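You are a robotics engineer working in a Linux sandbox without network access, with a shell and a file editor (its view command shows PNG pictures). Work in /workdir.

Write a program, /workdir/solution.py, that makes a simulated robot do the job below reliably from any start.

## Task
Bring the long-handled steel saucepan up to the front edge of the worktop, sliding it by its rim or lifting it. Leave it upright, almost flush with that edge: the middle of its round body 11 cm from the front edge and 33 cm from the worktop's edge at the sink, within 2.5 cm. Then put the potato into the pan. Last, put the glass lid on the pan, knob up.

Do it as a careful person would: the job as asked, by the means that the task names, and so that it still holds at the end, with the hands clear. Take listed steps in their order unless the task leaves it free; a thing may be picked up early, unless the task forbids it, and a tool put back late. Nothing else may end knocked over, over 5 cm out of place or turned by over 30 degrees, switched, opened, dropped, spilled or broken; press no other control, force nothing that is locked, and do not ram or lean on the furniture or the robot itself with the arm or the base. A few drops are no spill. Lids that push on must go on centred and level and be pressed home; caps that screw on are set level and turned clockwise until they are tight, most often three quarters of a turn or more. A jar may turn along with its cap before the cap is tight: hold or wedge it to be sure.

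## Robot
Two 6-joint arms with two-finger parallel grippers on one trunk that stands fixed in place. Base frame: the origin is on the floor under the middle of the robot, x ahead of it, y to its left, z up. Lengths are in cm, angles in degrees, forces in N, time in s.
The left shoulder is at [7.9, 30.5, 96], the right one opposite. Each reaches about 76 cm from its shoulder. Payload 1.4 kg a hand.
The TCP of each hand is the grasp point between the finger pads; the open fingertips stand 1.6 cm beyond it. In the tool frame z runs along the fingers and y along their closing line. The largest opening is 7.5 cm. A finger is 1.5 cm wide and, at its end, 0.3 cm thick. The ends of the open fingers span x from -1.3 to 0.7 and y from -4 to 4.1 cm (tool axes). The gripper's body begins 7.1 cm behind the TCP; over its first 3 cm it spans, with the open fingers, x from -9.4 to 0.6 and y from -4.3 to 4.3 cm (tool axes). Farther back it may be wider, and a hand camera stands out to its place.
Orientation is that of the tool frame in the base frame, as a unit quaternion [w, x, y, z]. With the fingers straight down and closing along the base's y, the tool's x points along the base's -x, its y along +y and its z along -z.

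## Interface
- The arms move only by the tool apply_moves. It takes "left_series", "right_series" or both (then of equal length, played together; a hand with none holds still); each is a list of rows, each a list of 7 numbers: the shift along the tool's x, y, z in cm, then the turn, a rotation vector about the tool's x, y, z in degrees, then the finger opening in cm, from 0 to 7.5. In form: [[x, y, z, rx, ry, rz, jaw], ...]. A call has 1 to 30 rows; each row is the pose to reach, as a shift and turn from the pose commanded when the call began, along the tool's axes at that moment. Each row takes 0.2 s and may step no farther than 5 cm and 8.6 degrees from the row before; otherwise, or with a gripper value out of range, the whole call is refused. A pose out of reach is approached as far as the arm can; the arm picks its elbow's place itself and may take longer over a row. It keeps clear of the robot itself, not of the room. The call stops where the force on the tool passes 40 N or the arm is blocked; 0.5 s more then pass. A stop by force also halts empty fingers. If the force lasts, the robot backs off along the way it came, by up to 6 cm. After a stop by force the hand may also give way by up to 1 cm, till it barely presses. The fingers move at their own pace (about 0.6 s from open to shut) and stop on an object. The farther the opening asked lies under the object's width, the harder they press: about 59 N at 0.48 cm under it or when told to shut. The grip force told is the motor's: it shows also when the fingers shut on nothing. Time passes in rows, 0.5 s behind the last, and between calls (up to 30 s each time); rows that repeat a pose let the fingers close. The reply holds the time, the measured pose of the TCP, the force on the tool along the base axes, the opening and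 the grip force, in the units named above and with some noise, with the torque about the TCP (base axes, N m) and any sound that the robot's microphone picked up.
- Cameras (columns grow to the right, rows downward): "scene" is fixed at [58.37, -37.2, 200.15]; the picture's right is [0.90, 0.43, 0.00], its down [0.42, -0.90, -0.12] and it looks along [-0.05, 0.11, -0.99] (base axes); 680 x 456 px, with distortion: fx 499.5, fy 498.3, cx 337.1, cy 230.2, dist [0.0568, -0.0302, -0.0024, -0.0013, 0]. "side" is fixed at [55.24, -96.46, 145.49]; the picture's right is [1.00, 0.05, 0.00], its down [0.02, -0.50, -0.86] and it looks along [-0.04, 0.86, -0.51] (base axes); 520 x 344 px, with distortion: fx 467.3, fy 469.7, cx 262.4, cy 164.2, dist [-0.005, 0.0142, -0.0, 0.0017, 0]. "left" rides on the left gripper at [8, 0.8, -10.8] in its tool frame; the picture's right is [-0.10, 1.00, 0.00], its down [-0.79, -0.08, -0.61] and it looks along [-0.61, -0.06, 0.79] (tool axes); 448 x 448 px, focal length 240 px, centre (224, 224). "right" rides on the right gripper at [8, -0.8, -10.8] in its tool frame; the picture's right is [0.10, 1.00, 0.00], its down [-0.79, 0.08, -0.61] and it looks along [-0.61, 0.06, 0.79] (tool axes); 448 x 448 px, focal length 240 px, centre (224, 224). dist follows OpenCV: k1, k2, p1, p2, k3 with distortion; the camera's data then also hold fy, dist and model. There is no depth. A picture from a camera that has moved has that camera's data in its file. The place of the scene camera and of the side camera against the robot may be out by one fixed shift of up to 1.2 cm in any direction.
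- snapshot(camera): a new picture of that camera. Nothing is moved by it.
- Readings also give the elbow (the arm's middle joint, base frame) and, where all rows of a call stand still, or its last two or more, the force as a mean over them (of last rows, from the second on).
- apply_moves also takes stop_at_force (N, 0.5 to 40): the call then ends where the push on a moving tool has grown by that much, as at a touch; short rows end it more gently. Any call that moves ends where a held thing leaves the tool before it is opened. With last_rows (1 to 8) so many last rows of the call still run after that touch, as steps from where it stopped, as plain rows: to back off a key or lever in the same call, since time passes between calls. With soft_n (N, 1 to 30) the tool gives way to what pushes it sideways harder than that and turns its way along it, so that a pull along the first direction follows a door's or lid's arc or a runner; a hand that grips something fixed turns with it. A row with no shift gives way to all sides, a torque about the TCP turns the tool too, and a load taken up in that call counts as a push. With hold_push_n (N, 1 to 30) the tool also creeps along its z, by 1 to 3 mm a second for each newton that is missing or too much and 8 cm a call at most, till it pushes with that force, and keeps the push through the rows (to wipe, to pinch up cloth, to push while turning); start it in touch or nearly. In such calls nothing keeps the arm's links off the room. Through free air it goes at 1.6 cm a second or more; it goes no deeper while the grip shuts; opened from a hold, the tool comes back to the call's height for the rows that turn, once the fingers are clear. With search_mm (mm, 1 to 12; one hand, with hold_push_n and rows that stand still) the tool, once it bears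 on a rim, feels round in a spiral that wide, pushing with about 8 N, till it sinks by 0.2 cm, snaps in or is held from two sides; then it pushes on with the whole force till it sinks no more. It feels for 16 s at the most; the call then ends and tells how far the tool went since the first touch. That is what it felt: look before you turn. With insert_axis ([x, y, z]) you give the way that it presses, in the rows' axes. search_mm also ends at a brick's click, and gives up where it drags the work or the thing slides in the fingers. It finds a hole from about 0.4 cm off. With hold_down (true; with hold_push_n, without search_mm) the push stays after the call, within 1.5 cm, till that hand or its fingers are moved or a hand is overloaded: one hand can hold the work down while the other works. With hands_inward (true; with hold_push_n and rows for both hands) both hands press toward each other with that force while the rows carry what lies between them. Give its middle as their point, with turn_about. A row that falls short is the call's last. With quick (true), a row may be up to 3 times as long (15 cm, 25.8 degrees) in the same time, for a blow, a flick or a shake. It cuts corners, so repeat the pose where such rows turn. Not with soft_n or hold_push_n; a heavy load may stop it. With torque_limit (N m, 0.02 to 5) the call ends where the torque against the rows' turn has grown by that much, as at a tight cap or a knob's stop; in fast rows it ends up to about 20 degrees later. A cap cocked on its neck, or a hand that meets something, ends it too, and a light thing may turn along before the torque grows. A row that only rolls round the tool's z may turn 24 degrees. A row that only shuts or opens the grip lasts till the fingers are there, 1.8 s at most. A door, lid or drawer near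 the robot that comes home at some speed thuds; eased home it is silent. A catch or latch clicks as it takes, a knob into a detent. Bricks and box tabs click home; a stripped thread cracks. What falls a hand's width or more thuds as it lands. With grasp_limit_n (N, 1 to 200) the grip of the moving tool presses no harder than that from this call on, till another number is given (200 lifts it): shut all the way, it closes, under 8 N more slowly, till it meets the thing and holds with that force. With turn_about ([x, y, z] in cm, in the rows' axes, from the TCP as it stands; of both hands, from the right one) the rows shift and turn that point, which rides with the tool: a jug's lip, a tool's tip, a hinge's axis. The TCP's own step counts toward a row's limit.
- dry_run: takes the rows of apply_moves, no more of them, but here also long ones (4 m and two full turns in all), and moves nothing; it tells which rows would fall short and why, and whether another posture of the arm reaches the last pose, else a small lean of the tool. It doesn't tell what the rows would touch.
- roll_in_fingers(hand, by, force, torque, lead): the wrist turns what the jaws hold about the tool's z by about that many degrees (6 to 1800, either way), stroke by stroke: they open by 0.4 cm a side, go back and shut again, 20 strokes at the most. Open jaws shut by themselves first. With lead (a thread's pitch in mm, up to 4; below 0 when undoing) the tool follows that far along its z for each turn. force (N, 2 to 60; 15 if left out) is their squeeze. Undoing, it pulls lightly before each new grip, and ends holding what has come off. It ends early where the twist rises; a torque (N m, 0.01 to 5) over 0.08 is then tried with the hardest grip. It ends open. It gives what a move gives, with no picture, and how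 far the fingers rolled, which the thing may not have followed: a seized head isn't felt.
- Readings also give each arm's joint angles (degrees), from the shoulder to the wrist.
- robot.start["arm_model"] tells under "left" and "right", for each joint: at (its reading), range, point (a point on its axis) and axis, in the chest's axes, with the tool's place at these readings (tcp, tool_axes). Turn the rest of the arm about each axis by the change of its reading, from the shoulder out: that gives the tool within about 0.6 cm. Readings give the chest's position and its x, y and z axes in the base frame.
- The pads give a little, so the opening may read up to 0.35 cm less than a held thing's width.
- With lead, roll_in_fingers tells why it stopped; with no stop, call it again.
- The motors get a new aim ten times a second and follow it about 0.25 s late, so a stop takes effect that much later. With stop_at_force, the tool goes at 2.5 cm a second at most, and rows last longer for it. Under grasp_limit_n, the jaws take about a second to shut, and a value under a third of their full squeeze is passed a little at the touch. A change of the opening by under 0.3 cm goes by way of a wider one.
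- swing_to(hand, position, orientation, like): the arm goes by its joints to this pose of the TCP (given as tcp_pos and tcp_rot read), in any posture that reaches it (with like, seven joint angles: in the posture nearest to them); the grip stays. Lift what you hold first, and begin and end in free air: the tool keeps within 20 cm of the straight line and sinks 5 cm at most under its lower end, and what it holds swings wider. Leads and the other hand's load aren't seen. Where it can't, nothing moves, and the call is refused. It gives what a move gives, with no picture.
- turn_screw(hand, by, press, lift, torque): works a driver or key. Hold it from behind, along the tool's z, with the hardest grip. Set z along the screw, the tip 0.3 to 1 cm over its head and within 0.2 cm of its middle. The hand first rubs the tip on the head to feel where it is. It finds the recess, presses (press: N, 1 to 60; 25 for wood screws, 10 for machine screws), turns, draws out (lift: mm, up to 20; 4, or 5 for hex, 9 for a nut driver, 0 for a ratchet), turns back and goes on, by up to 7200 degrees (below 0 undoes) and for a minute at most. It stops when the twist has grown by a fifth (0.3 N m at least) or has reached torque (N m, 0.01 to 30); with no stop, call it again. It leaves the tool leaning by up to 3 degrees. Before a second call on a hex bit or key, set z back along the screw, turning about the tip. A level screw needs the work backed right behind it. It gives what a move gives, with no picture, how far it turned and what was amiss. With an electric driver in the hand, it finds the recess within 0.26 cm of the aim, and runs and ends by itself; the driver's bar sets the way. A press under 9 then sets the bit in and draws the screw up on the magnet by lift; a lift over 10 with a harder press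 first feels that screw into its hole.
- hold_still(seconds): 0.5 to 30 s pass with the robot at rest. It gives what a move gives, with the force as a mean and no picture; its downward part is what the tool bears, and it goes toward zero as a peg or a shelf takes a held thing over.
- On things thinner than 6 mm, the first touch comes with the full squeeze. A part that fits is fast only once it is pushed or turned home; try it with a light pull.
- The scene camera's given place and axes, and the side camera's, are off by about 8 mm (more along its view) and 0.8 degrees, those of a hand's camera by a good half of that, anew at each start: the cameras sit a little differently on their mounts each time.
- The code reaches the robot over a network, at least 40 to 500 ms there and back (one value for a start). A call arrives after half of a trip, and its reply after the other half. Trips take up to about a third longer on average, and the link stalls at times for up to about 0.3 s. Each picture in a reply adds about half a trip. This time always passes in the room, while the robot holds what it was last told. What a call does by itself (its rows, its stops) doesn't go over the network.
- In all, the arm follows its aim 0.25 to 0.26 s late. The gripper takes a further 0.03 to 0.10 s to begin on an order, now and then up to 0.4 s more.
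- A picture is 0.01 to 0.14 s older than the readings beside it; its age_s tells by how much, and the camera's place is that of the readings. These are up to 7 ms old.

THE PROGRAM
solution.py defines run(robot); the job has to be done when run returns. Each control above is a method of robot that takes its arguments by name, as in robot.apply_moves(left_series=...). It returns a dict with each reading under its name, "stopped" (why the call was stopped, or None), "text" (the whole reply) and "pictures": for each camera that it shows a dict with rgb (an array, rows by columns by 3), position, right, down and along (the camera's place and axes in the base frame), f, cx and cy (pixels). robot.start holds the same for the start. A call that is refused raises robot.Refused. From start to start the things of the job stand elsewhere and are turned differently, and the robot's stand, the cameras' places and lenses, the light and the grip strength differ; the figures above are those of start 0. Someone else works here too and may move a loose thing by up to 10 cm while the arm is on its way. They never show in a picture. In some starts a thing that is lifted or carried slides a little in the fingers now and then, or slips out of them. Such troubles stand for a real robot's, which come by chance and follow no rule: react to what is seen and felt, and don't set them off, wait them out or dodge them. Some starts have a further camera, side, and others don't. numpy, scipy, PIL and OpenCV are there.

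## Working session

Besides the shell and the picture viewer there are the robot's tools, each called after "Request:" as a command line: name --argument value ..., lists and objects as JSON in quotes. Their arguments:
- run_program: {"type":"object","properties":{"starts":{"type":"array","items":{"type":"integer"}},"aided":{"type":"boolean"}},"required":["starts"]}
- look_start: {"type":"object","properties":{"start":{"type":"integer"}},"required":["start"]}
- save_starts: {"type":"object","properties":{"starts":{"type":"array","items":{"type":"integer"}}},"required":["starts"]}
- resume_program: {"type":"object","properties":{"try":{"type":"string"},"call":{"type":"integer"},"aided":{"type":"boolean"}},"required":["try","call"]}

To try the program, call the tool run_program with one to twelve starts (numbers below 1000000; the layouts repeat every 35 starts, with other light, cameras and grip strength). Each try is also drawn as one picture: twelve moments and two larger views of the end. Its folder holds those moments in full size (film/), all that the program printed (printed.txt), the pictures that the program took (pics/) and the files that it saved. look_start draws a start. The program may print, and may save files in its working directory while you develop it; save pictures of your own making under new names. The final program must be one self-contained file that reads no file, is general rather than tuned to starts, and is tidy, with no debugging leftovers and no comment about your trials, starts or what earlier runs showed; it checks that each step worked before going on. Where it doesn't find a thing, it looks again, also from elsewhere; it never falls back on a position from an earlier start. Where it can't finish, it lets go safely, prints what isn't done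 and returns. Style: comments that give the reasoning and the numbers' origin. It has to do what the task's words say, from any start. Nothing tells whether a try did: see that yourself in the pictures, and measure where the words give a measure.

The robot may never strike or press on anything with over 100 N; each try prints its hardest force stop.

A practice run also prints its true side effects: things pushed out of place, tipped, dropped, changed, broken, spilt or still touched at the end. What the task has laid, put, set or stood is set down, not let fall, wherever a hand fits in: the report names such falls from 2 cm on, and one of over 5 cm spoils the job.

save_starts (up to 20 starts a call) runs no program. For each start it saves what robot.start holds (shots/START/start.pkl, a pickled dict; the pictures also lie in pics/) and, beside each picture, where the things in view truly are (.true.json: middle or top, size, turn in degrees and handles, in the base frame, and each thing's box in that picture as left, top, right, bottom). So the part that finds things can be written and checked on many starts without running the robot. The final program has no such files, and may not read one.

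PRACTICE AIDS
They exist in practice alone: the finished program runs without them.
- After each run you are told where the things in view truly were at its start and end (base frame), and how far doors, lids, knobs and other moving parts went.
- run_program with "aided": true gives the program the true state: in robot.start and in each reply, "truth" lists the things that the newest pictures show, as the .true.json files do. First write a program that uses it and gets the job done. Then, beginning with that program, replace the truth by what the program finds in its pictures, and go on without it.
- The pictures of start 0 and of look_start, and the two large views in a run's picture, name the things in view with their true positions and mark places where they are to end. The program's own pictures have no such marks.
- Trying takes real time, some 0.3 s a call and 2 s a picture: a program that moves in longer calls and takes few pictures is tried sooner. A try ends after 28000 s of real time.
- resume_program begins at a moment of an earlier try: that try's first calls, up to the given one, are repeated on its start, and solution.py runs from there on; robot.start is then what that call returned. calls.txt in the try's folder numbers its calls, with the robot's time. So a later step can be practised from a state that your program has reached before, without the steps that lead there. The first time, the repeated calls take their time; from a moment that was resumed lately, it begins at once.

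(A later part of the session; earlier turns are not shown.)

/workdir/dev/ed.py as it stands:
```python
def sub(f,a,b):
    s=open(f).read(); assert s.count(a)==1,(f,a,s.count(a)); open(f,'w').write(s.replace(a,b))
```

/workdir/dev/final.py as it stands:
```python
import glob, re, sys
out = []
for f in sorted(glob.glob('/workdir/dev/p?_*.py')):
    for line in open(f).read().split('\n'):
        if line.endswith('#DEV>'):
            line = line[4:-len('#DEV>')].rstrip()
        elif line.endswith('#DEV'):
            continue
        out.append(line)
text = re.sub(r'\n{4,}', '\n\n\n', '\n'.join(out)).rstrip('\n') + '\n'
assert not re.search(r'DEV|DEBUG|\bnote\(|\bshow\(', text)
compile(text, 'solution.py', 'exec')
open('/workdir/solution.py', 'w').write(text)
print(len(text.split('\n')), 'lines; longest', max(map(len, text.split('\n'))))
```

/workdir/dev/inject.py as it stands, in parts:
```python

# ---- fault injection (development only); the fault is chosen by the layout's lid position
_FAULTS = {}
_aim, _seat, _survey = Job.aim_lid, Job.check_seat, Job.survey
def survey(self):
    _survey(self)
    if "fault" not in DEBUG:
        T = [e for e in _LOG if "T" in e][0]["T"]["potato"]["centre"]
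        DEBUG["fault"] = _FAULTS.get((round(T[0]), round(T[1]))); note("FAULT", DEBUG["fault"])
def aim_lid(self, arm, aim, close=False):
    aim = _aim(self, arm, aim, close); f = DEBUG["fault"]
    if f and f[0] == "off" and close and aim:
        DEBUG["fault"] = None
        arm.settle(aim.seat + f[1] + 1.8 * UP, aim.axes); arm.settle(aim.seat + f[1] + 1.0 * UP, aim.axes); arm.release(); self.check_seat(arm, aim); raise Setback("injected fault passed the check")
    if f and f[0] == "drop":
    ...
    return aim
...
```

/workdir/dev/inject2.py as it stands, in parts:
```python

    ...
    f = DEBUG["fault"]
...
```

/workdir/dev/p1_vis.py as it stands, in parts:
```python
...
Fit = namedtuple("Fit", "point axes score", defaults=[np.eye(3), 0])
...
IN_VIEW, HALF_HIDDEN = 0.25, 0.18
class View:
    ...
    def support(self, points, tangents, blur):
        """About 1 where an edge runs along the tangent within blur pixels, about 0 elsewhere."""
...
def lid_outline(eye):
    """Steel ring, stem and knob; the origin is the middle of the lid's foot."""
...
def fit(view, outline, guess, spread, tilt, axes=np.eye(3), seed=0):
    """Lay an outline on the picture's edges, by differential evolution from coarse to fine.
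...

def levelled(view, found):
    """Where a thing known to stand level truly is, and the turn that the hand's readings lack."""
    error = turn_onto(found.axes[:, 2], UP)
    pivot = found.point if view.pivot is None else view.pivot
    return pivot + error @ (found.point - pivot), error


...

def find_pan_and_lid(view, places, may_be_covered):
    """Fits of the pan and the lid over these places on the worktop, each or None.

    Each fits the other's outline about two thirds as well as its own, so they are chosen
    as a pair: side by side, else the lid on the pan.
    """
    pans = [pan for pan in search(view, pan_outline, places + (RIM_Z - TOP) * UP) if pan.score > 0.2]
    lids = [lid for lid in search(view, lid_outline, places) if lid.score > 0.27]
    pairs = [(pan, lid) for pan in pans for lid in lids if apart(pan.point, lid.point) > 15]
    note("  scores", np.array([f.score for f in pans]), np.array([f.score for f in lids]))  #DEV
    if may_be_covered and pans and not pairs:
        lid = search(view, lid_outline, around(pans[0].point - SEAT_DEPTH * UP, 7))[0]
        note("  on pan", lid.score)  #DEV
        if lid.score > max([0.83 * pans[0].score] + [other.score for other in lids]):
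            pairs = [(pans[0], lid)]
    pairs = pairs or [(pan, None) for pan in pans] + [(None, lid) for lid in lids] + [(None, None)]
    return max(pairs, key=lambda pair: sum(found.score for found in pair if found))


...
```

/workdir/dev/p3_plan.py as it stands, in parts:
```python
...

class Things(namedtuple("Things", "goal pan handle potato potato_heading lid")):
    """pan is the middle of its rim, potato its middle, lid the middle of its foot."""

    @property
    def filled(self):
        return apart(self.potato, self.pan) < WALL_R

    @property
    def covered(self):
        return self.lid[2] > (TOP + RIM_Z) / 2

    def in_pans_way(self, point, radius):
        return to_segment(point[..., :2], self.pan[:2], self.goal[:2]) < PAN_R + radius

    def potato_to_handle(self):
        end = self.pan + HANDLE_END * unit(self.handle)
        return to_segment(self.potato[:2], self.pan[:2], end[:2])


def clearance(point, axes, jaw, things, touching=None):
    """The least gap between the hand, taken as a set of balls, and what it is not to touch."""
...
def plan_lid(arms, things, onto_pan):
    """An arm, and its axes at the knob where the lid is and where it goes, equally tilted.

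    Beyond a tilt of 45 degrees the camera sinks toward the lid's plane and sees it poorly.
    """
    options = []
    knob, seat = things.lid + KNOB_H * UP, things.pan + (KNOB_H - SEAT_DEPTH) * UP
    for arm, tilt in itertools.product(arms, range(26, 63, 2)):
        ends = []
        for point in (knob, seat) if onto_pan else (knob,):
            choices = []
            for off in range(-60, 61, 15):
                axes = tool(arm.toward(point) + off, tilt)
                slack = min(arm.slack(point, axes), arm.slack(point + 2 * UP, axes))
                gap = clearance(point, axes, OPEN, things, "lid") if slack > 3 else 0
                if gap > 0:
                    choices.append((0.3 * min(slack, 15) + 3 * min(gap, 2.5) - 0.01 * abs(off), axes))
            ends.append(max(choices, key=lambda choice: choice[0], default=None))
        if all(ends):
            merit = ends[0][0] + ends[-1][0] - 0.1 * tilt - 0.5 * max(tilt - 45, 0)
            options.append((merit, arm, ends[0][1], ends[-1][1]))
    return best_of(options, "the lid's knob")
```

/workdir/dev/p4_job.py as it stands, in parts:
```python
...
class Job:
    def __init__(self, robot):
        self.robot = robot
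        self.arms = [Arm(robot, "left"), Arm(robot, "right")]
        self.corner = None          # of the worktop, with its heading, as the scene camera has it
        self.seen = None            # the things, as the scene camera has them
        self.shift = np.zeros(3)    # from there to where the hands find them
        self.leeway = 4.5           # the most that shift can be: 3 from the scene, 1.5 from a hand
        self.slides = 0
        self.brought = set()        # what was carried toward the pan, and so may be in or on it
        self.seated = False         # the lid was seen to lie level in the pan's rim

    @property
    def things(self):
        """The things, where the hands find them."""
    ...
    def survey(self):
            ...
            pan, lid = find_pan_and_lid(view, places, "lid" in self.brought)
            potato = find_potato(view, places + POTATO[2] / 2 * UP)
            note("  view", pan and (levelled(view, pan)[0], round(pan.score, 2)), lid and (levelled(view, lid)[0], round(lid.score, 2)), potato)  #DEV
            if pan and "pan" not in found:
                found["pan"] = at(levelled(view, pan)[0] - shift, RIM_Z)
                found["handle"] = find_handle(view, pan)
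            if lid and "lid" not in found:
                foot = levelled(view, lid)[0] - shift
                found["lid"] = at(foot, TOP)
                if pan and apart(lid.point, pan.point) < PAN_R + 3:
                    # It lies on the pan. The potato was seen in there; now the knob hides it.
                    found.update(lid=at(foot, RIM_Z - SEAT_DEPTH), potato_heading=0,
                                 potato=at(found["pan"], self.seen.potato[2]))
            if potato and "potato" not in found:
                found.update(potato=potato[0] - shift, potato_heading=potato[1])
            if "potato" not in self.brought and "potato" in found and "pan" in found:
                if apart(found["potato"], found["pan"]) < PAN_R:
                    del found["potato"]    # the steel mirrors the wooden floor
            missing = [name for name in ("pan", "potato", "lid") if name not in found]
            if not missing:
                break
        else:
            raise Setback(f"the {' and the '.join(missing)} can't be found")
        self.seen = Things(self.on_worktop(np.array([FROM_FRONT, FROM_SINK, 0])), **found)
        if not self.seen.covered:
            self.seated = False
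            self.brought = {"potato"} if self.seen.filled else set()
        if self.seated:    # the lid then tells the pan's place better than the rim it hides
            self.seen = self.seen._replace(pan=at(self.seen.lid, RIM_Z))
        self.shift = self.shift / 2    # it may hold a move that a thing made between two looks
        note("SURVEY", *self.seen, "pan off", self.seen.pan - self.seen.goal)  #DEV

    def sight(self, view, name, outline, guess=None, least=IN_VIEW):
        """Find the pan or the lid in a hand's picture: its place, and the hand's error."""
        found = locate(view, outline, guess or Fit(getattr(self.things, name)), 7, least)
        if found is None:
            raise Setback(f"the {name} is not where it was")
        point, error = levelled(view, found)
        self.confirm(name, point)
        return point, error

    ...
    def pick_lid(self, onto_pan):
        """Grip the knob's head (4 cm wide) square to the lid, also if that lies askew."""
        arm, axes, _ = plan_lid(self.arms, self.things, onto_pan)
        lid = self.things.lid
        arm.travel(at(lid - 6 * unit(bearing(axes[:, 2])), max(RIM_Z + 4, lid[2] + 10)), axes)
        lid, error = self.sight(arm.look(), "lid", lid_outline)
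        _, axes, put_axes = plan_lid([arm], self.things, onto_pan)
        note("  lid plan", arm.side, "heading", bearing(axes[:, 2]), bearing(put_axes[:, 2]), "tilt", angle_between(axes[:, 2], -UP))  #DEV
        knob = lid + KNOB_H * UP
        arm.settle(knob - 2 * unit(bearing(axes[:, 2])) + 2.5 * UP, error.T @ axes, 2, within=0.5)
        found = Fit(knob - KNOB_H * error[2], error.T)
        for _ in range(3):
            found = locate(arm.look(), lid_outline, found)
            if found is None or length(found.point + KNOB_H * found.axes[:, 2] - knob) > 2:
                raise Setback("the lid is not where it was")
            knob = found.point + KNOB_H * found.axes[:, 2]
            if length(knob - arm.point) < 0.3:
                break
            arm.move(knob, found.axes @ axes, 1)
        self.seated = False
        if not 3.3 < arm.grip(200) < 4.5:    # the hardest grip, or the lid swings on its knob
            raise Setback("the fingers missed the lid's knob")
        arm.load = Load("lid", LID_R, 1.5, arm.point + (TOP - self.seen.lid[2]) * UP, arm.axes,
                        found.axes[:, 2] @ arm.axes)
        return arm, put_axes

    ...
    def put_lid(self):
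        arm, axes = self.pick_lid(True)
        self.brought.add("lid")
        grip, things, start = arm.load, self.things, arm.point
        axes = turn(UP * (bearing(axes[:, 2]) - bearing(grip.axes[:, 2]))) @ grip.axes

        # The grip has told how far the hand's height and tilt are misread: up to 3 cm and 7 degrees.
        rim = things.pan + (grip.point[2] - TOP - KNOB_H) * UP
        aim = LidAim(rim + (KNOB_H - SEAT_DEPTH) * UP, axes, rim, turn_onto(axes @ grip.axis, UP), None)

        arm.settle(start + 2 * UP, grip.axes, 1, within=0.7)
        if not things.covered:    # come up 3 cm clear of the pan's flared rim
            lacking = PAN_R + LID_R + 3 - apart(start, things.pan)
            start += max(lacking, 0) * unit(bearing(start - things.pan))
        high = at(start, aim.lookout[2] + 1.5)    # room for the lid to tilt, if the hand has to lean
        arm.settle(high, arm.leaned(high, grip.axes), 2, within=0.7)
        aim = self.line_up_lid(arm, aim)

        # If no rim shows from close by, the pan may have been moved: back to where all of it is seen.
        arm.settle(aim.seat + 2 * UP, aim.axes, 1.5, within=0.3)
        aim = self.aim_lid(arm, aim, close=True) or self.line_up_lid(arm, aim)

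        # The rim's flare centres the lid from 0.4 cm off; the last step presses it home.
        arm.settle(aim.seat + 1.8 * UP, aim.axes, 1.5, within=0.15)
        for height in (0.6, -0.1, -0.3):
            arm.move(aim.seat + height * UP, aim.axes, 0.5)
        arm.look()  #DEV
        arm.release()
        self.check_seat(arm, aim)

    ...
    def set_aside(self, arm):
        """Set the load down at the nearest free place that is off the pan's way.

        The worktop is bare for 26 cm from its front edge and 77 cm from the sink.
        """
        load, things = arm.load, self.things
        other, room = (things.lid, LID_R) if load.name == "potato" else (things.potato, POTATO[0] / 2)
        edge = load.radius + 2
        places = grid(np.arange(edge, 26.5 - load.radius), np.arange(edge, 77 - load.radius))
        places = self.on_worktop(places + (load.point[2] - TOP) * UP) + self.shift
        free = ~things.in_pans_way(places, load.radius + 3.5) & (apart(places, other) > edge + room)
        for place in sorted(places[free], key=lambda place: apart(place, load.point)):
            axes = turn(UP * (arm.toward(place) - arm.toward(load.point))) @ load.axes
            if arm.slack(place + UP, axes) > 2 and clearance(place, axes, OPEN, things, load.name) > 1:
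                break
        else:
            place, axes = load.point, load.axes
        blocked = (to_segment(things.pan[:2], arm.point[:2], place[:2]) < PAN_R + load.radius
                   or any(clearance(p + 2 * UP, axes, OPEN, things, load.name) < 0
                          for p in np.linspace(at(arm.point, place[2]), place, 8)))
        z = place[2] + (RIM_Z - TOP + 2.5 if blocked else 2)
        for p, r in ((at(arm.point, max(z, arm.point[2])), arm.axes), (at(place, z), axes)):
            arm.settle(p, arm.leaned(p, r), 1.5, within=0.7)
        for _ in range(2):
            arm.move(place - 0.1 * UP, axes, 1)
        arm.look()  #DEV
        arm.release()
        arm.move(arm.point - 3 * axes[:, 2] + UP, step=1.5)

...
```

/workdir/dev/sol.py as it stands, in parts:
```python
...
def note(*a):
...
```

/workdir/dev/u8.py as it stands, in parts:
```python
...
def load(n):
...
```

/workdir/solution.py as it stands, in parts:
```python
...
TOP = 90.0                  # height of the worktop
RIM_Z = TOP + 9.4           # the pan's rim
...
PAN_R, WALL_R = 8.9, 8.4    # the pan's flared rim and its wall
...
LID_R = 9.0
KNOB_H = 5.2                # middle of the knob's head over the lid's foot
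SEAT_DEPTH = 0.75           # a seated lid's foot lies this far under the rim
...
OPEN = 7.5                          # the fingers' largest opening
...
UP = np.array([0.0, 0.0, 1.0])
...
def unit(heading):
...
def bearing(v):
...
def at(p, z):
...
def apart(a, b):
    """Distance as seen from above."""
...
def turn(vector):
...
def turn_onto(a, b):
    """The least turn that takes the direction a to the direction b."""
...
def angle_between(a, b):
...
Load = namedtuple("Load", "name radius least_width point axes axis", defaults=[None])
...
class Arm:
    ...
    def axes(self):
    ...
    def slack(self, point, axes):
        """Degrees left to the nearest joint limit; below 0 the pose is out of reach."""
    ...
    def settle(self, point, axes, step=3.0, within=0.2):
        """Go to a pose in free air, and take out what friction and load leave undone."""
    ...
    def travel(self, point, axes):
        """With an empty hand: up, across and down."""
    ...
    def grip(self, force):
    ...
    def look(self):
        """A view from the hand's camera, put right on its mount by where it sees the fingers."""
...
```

View /workdir/dev/v1.png

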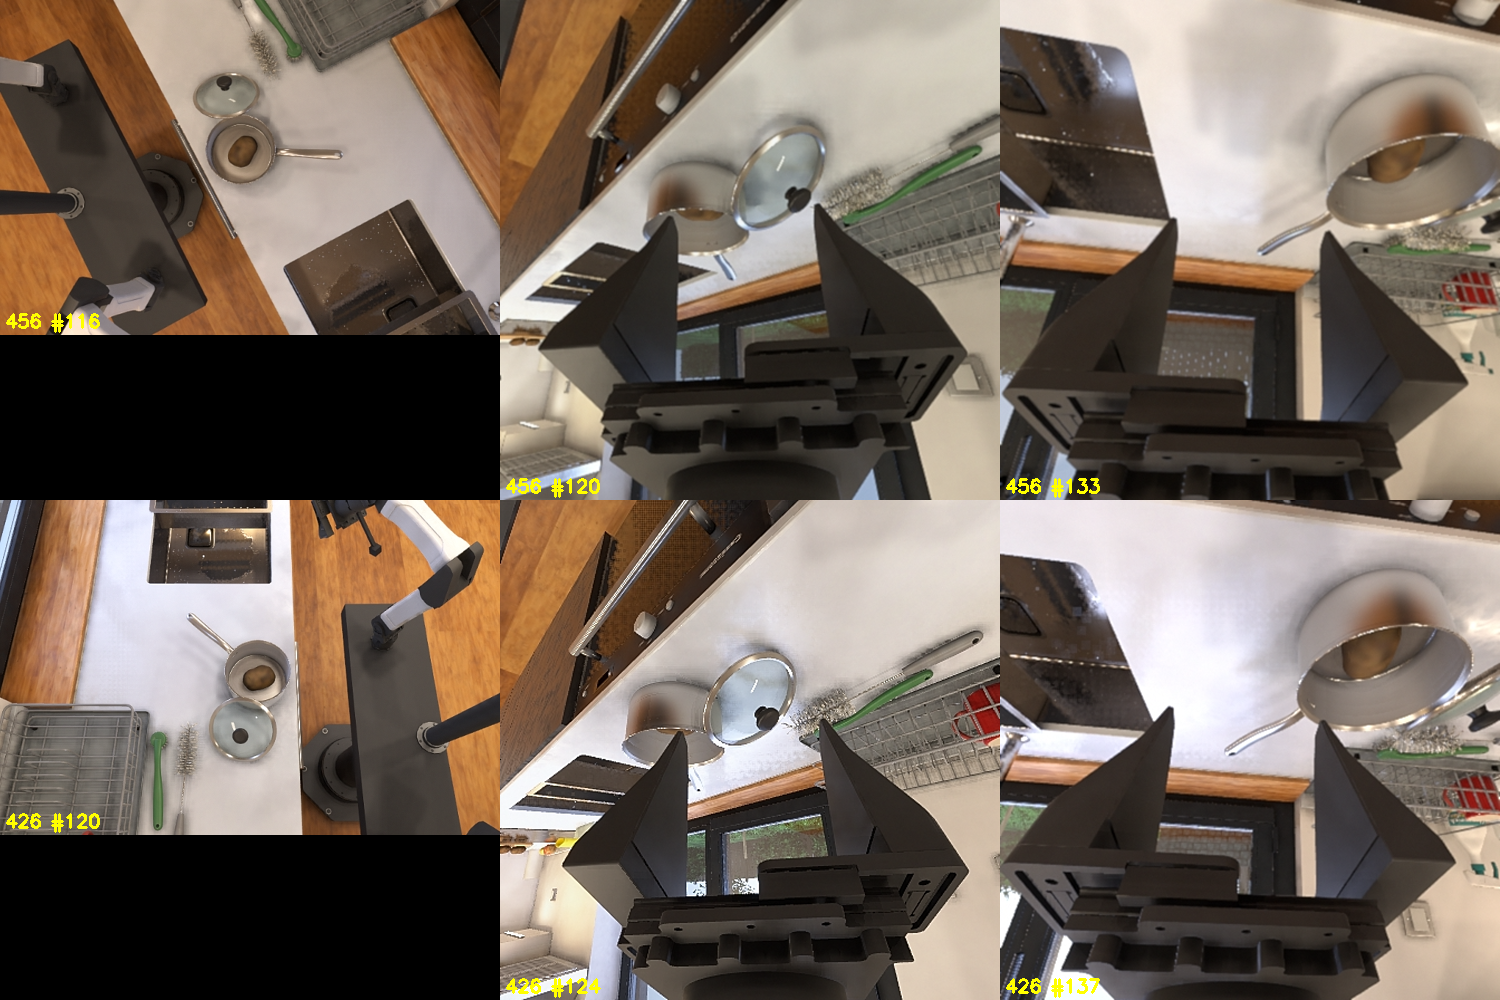

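```bash
cd /workdir/dev; python3 - <<'EOF'
from ed import sub
sub('p1_vis.py','''def levelled(view, found):
    """Where a thing known to stand level truly is, and the turn that the hand's readings lack."""
    error = turn_onto(found.axes[:, 2], UP)
''','''def levelled(view, found, axis=UP):
    """Where a thing with a known axis truly is, and the turn that the hand's readings lack."""
    error = turn_onto(found.axes[:, 2], axis)
''')
sub('p1_vis.py','''def find_pan_and_lid(view, places, may_be_covered):
''','''def propped(pan, heading):
    """A lid that falls half on the pan slides off till its flange hooks on the rim.

    It then spans 17.2 cm from the worktop to the rim, 9.4 cm higher: a slope of 33 degrees.
    """
    foot = 15.5 * unit(heading) - 5.1 * UP
    return Fit(pan.point + pan.axes @ foot, pan.axes @ turn(33 * unit(heading + 90)))


def find_propped_lid(view, pan):
    def rate(lid):
        rows = lid_outline((view.eye - lid.point) @ lid.axes)
        points, tangents = rows[:, :3] @ lid.axes.T, rows[:, 3:] @ lid.axes.T
        return view.support(points + lid.point, tangents, view.blurs[0]).mean()

    guess = max((propped(pan, heading) for heading in range(0, 360, 3)), key=rate)
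    return fit(view, lid_outline, guess.point, 0.5, 2, guess.axes)


def find_pan_and_lid(view, places, may_touch):
''')
sub('p1_vis.py','''    as a pair: side by side, else the lid on the pan.
''','''    as a pair: side by side, or, if they may touch, the lid propped against the pan or on it.
''')
sub('p1_vis.py','''    if may_be_covered and pans and not pairs:
''','''    if may_touch and pans:
        lid = find_propped_lid(view, pans[0])
        note("  propped", lid.score)  #DEV
        if lid.score > 0.27:
            pairs.append((pans[0], lid))
    if may_touch and pans and not pairs:
''')
sub('p3_plan.py','''class Things(namedtuple("Things", "goal pan handle potato potato_heading lid")):
''','''class Things(namedtuple("Things", "goal pan handle potato potato_heading lid lid_axes")):
''')
sub('p3_plan.py','''        return self.lid[2] > (TOP + RIM_Z) / 2
''','''        return self.lid[2] > RIM_Z - 2

    @property
    def knob(self):
        return self.lid + KNOB_H * self.lid_axes[:, 2]
''')
sub('p3_plan.py','''    """An arm, and its axes at the knob where the lid is and where it goes, equally tilted.
''','''    """An arm, and its axes in the lid's frame where that is and where it goes, equally tilted.
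''')
sub('p3_plan.py','''    knob, seat = things.lid + KNOB_H * UP, things.pan + (KNOB_H - SEAT_DEPTH) * UP
''','''    here, there = (things.knob, things.lid_axes), (things.pan + (KNOB_H - SEAT_DEPTH) * UP, np.eye(3))
''')
sub('p3_plan.py','''        for point in (knob, seat) if onto_pan else (knob,):
''','''        for point, frame in (here, there) if onto_pan else (here,):
''')
sub('p3_plan.py','''                slack = min(arm.slack(point, axes), arm.slack(point + 2 * UP, axes))
                gap = clearance(point, axes, OPEN, things, "lid") if slack > 3 else 0
''','''                slack = min(arm.slack(p, frame @ axes) for p in (point, point + 2 * UP))
                gap = clearance(point, frame @ axes, OPEN, things, "lid") if slack > 3 else 0
''')
sub('p4_job.py','''                found["lid"] = at(foot, TOP)
                if pan and apart(lid.point, pan.point) < PAN_R + 3:
                    # It lies on the pan. The potato was seen in there; now the knob hides it.
                    found.update(lid=at(foot, RIM_Z - SEAT_DEPTH), potato_heading=0,
                                 potato=at(found["pan"], self.seen.potato[2]))
''','''                found.update(lid=at(foot, TOP), lid_axes=np.eye(3))
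                if pan and apart(lid.point, pan.point) < PAN_R + 3:
                    # It lies on the pan. The potato was seen in there; now the knob hides it.
                    found.update(lid=at(foot, RIM_Z - SEAT_DEPTH), potato_heading=0,
                                 potato=at(found["pan"], self.seen.potato[2]))
                elif pan and angle_between(lid.axes[:, 2], pan.axes[:, 2]) > 20:
                    lid = propped(Fit(found["pan"]), bearing(lid.point - pan.point))
                    found.update(lid=lid.point, lid_axes=lid.axes)
''')
sub('p4_job.py','''            self.seated = False
            self.brought = {"potato"} if self.seen.filled else set()
''','''            self.seated = False
        if self.seen.lid[2] == TOP:
            self.brought = {"potato"} if self.seen.filled else set()
''')
sub('p4_job.py','note("SURVEY", *self.seen,','note("SURVEY", *self.seen[:-1],')
sub('p4_job.py','guess=None, least=IN_VIEW):','guess=None, least=IN_VIEW, axis=UP):')
sub('p4_job.py','''        point, error = levelled(view, found)
        self.confirm''','''        point, error = levelled(view, found, axis)
        self.confirm''')
sub('p4_job.py','''        lid = self.things.lid
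        arm.travel(at(lid - 6 * unit(bearing(axes[:, 2])), max(RIM_Z + 4, lid[2] + 10)), axes)
        lid, error = self.sight(arm.look(), "lid", lid_outline)
''','''        knob, frame = self.things.knob, self.things.lid_axes
        over = knob - frame @ (6 * unit(bearing(axes[:, 2])) - 4.8 * UP)
        arm.travel(at(over, max(over[2], RIM_Z + 4)), frame @ axes)
        guess = Fit(self.things.lid, frame)
        _, error = self.sight(arm.look(), "lid", lid_outline, guess, axis=frame[:, 2])
''')
sub('p4_job.py','''        knob = lid + KNOB_H * UP
        arm.settle(knob - 2 * unit(bearing(axes[:, 2])) + 2.5 * UP, error.T @ axes, 2, within=0.5)
        found = Fit(knob - KNOB_H * error[2], error.T)
''','''        knob = self.things.knob
        found = Fit(knob - KNOB_H * frame[:, 2] @ error, error.T @ frame)
        near = knob - frame @ (2 * unit(bearing(axes[:, 2])) - 2.5 * UP)
        arm.settle(near, found.axes @ axes, 2, within=0.5)
''')
sub('p4_job.py','''        arm.load = Load("lid", LID_R, 1.5, arm.point + (TOP - self.seen.lid[2]) * UP, arm.axes,
                        found.axes[:, 2] @ arm.axes)
''','''        arm.load = Load("lid", LID_R, 1.5, arm.point + (TOP + KNOB_H - self.seen.knob[2]) * UP,
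                        frame.T @ arm.axes, found.axes[:, 2] @ arm.axes)
''')
sub('p4_job.py','arm.settle(start + 2 * UP, grip.axes, 1, within=0.7)','arm.settle(start + 2 * UP, arm.axes, 1, within=0.7)    # off its support, before any turn')
sub('p4_job.py','place[:2]) < PAN_R + load.radius\n','place[:2]) < PAN_R + load.radius + 1\n')
EOF
sh mk.sh; cat inject.py inject2.py >> ../solution.py; cat >> ../solution.py <<'EOF'
_FAULTS.update({(42,-30):("mid",13), (48,-1):("mid",16.5), (53,-22):("mid",9.5)})
EOF
cd ..; python3 -B -c "import solution"
```

```text
(no output)
```

Request:
run_program --starts '[421,461,429,434,428]' --aided true

```text
start 421: the program ran to its end; ended at 189 s after 117 calls; force stops 0; side effects: none; picture: runs/029_start421/film.png
truly, at the start (base frame, cm): saucepan middle [65.5, -24.2, 94.9], turned -90.0 degrees; long worktop top [47.0, 32.0, 90.0], turned -90.0 degrees; potato middle [49.9, -34.0, 92.6], turned 178.0 degrees; saucepan lid middle [50.0, 13.0, 92.9], turned -90.0 degrees; dishwasher start button middle [35.4, -33.5, 79.1], slid to -0.0 (shut 0.0, open 0.2); cutlery drawer middle [53.2, 50.5, 72.7], slid to 0.0 (shut 0.0, open 46.0); dishwasher program dial middle [34.5, -5.7, 79.7], turned to 0.0 degrees (shut 0.0, open 240.0); bottle brush middle [63.5, 20.0, 93.2], turned -92.0 degrees
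truly, at the end (base frame, cm): saucepan middle [51.5, -13.4, 94.9], turned -27.0 degrees; long worktop top [47.0, 32.0, 90.0], turned -90.0 degrees; potato middle [44.3, -9.5, 93.1], turned -147.0 degrees; saucepan lid middle [44.2, -9.7, 101.5], turned -108.0 degrees
truly, parts that move: dishwasher start button slides from 0 (shut) to 2 (open) mm: -0 at the start, -0 to -0 on the way, -0 at the end; cutlery drawer slides from 0 (shut) to 460 (open) mm: 0 at the start, 0 to 0 on the way, 0 at the end; dishwasher program dial turns from 0 (shut) to 240 (open) degrees: 0 at the start, 0 to 0 on the way, 0 at the end
Looking again: the lid has been moved
Looking again: injected drop
Done: the pan stands at the front edge, with the potato in it and the lid on.

start 461: the program ran to its end; ended at 236 s after 163 calls; force stops 0; side effects: none; picture: runs/029_start461/film.png
truly, at the start (base frame, cm): saucepan middle [70.1, -25.8, 94.9], turned -90.0 degrees; long worktop top [47.0, 27.0, 90.0], turned -90.0 degrees; potato middle [45.1, -39.8, 92.6], turned 168.0 degrees; saucepan lid middle [50.0, 8.0, 92.9], turned -90.0 degrees; dishwasher start button middle [35.4, -38.6, 79.1], slid to -0.0 (shut 0.0, open 0.2); dishwasher program dial middle [34.5, -10.8, 79.7], turned to 0.0 degrees (shut 0.0, open 240.0); cutlery drawer middle [53.2, 45.5, 72.7], slid to 0.0 (shut 0.0, open 46.0); bottle brush middle [63.5, 15.0, 93.2], turned -92.0 degrees
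truly, at the end (base frame, cm): saucepan middle [50.0, -21.7, 94.9], turned -53.0 degrees; long worktop top [47.0, 27.0, 90.0], turned -90.0 degrees; potato middle [44.7, -14.9, 93.1], turned -155.0 degrees; saucepan lid middle [45.0, -15.1, 101.5], turned -107.0 degrees
truly, parts that move: dishwasher start button slides from 0 (shut) to 2 (open) mm: -0 at the start, -0 to -0 on the way, -0 at the end; dishwasher program dial turns from 0 (shut) to 240 (open) degrees: 0 at the start, 0 to 0 on the way, 0 at the end; cutlery drawer slides from 0 (shut) to 460 (open) mm: 0 at the start, 0 to 0 on the way, 0 at the end; dishwasher power button slides from 0 (shut) to 2 (open) mm: -0 at the start, -0 to -0 on the way, -0 at the end
Looking again: the pan has been moved
Looking again: injected drop
Done: the pan stands at the front edge, with the potato in it and the lid on.

start 429: the program ran to its end; ended at 158 s after 107 calls; force stops 0; side effects: none; picture: runs/029_start429/film.png
truly, at the start (base frame, cm): saucepan middle [66.9, -21.3, 94.9], turned -90.0 degrees; long worktop top [47.0, 42.0, 90.0], turned -90.0 degrees; potato middle [42.3, -29.9, 92.6], turned 87.0 degrees; saucepan lid middle [49.7, 27.9, 92.9], turned -90.0 degrees; dishwasher start button middle [35.4, -23.6, 79.1], slid to -0.0 (shut 0.0, open 0.2); bottle brush middle [63.5, 30.0, 93.2], turned -92.0 degrees; cutlery drawer middle [53.2, 60.5, 72.7], slid to 0.0 (shut 0.0, open 46.0); dish brush middle [70.5, 27.0, 92.0], turned -86.0 degrees
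truly, at the end (base frame, cm): saucepan middle [48.3, -6.8, 94.9], turned -61.0 degrees; long worktop top [47.0, 42.0, 90.0], turned -90.0 degrees; potato middle [44.9, 0.7, 93.1], turned 46.0 degrees; saucepan lid middle [44.3, 0.4, 101.5], turned -121.0 degrees
truly, parts that move: dishwasher start button slides from 0 (shut) to 2 (open) mm: -0 at the start, -0 to -0 on the way, -0 at the end; cutlery drawer slides from 0 (shut) to 460 (open) mm: 0 at the start, 0 to 0 on the way, 0 at the end; dishwasher program dial turns from 0 (shut) to 240 (open) degrees: 0 at the start, 0 to 0 on the way, 0 at the end
Looking again: injected drop
Done: the pan stands at the front edge, with the potato in it and the lid on.

start 434: the program ran to its end; ended at 154 s after 113 calls; force stops 0; side effects: none; picture: runs/029_start434/film.png
truly, at the start (base frame, cm): saucepan middle [65.6, 9.3, 94.9], turned -90.0 degrees; long worktop top [42.0, 67.0, 90.0], turned -90.0 degrees; potato middle [48.0, -1.0, 92.6], turned 171.0 degrees; saucepan lid middle [45.0, 48.0, 92.9], turned -90.0 degrees; colander tray middle [55.5, -45.5, 85.2], turned -90.0 degrees; dishwasher power button middle [30.4, 35.1, 79.1], slid to -0.0 (shut 0.0, open 0.2); dishwasher program dial middle [29.5, 29.3, 79.7], turned to 0.0 degrees (shut 0.0, open 240.0); waste cover middle [62.2, -44.2, 67.6], turned -90.0 degrees; bottle brush middle [58.5, 55.0, 93.2], turned -92.0 degrees; dish brush middle [65.5, 52.0, 92.0], turned -86.0 degrees
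truly, at the end (base frame, cm): saucepan middle [46.6, 19.8, 94.9], turned -30.0 degrees; long worktop top [42.0, 67.0, 90.0], turned -90.0 degrees; potato middle [39.3, 23.8, 93.1], turned 171.0 degrees; saucepan lid middle [39.4, 23.9, 101.5], turned -92.0 degrees; bottle brush middle [58.5, 55.0, 93.2], turned -92.0 degrees; colander tray middle [55.5, -45.5, 85.2], turned -90.0 degrees
truly, parts that move: dishwasher power button slides from 0 (shut) to 2 (open) mm: -0 at the start, -0 to -0 on the way, -0 at the end; dishwasher program dial turns from 0 (shut) to 240 (open) degrees: 0 at the start, 0 to 0 on the way, 0 at the end; tap spout turns from 0 (shut) to 50 (open) degrees: 0 at the start, 0 to 0 on the way, 0 at the end
Looking again: the lid is not where it was
Looking again: injected drop
Done: the pan stands at the front edge, with the potato in it and the lid on.

start 428: the program ran to its end; ended at 262 s after 155 calls; force stops 0; side effects: none; picture: runs/029_start428/film.png
truly, at the start (base frame, cm): saucepan middle [72.8, -14.6, 94.9], turned -90.0 degrees; long worktop top [52.0, 47.0, 90.0], turned -90.0 degrees; potato middle [52.9, -21.7, 92.6], turned 175.0 degrees; saucepan lid middle [55.0, 28.0, 92.9], turned -90.0 degrees; dishwasher program dial middle [39.5, 9.3, 79.7], turned to 0.0 degrees (shut 0.0, open 240.0); bottle brush middle [68.5, 35.0, 93.2], turned -92.0 degrees
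truly, at the end (base frame, cm): saucepan middle [54.9, -0.8, 94.9], turned -46.0 degrees; long worktop top [52.0, 47.0, 90.0], turned -90.0 degrees; potato middle [50.2, 6.1, 93.1], turned -136.0 degrees; saucepan lid middle [49.2, 5.3, 101.6], turned -95.0 degrees
truly, parts that move: dishwasher program dial turns from 0 (shut) to 240 (open) degrees: 0 at the start, 0 to 0 on the way, 0 at the end; dishwasher start button slides from 0 (shut) to 2 (open) mm: -0 at the start, -0 to -0 on the way, -0 at the end
Looking again: the pan has been moved
Looking again: injected drop
Done: the pan stands at the front edge, with the potato in it and the lid on.
```

```bash
cd /workdir/dev; ls; ls ../runs | tail -20; for d in ../runs/029_*; do echo == $d; grep -i -n "propped" $d/notes.txt $d/printed.txt | head; done
```

```text
a_base.py
bak1
bak2
bak3
c1.py
c2.py
c3.py
c4.py
common.py
e1.py
e2.py
e3.py
ed.py
final.py
goals.pkl
inject.py
inject2.py
kin.py
lid.png
lid.txt
meas.py
mk.sh
mot.py
o.png
ov.py
ov0.png
ov1.png
ov2.png
ov3.png
ov4.png
p0_head.py
p1_vis.py
p2_arm.py
p3_plan.py
p4_job.py
pan.png
pan.txt
pv.py
s1.py
s2.py
s3.py
s4.py
s5.py
sb.sh
sol.py
t1.py
t2.py
t3.py
t4.py
t5.py
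tail.py
u1.py
u2.py
u3.py
u4.py
u5.py
u6.py
u7.py
u8.py
u9.py
v1.png
v1.py
v2.png
v2.py
v3.py
v4.py
v5.py
v6.py
vis0.py
vis1.py
w1.py
w2.py
w3.py
w4.py
w5.py
w6.py
w7.py
w8.py
w9.py
025_start1007
025_start1008
025_start1009
025_start1010
025_start1011
025_start1012
025_start1013
025_start1014
025_start1015
025_start1016
026_start1005
027_start1005
028_start426
028_start456
028_start464
029_start421
029_start428
029_start429
029_start434
029_start461
== ../runs/029_start421
../runs/029_start421/notes.txt:128:  propped 0.49
../runs/029_start421/notes.txt:189:  propped 0.06
== ../runs/029_start428
../runs/029_start428/notes.txt:174:  propped 0.47
../runs/029_start428/notes.txt:241:  propped 0.11
== ../runs/029_start429
../runs/029_start429/notes.txt:109:  propped 0.44
../runs/029_start429/notes.txt:167:  propped 0.08
== ../runs/029_start434
../runs/029_start434/notes.txt:126:  propped 0.12
../runs/029_start434/notes.txt:180:  propped 0.10
== ../runs/029_start461
../runs/029_start461/notes.txt:176:  propped 0.55
../runs/029_start461/notes.txt:249:  propped 0.07
```

```bash
cd /workdir/dev; python3 final.py; cd ..; python3 -B -c "import solution; print('ok')"; wc solution.py; awk '{ if (length($0)>m) m=length($0) } END {print m}' solution.py; grep -n -i "DEV\|inject\|truth\|pickle\|open(" solution.py | head
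```

```text
1234 lines; longest 104
ok
 1233  7997 60318 solution.py
104
234:    spread (cm) and tilt (degrees) are the standard deviations of the guess.
```

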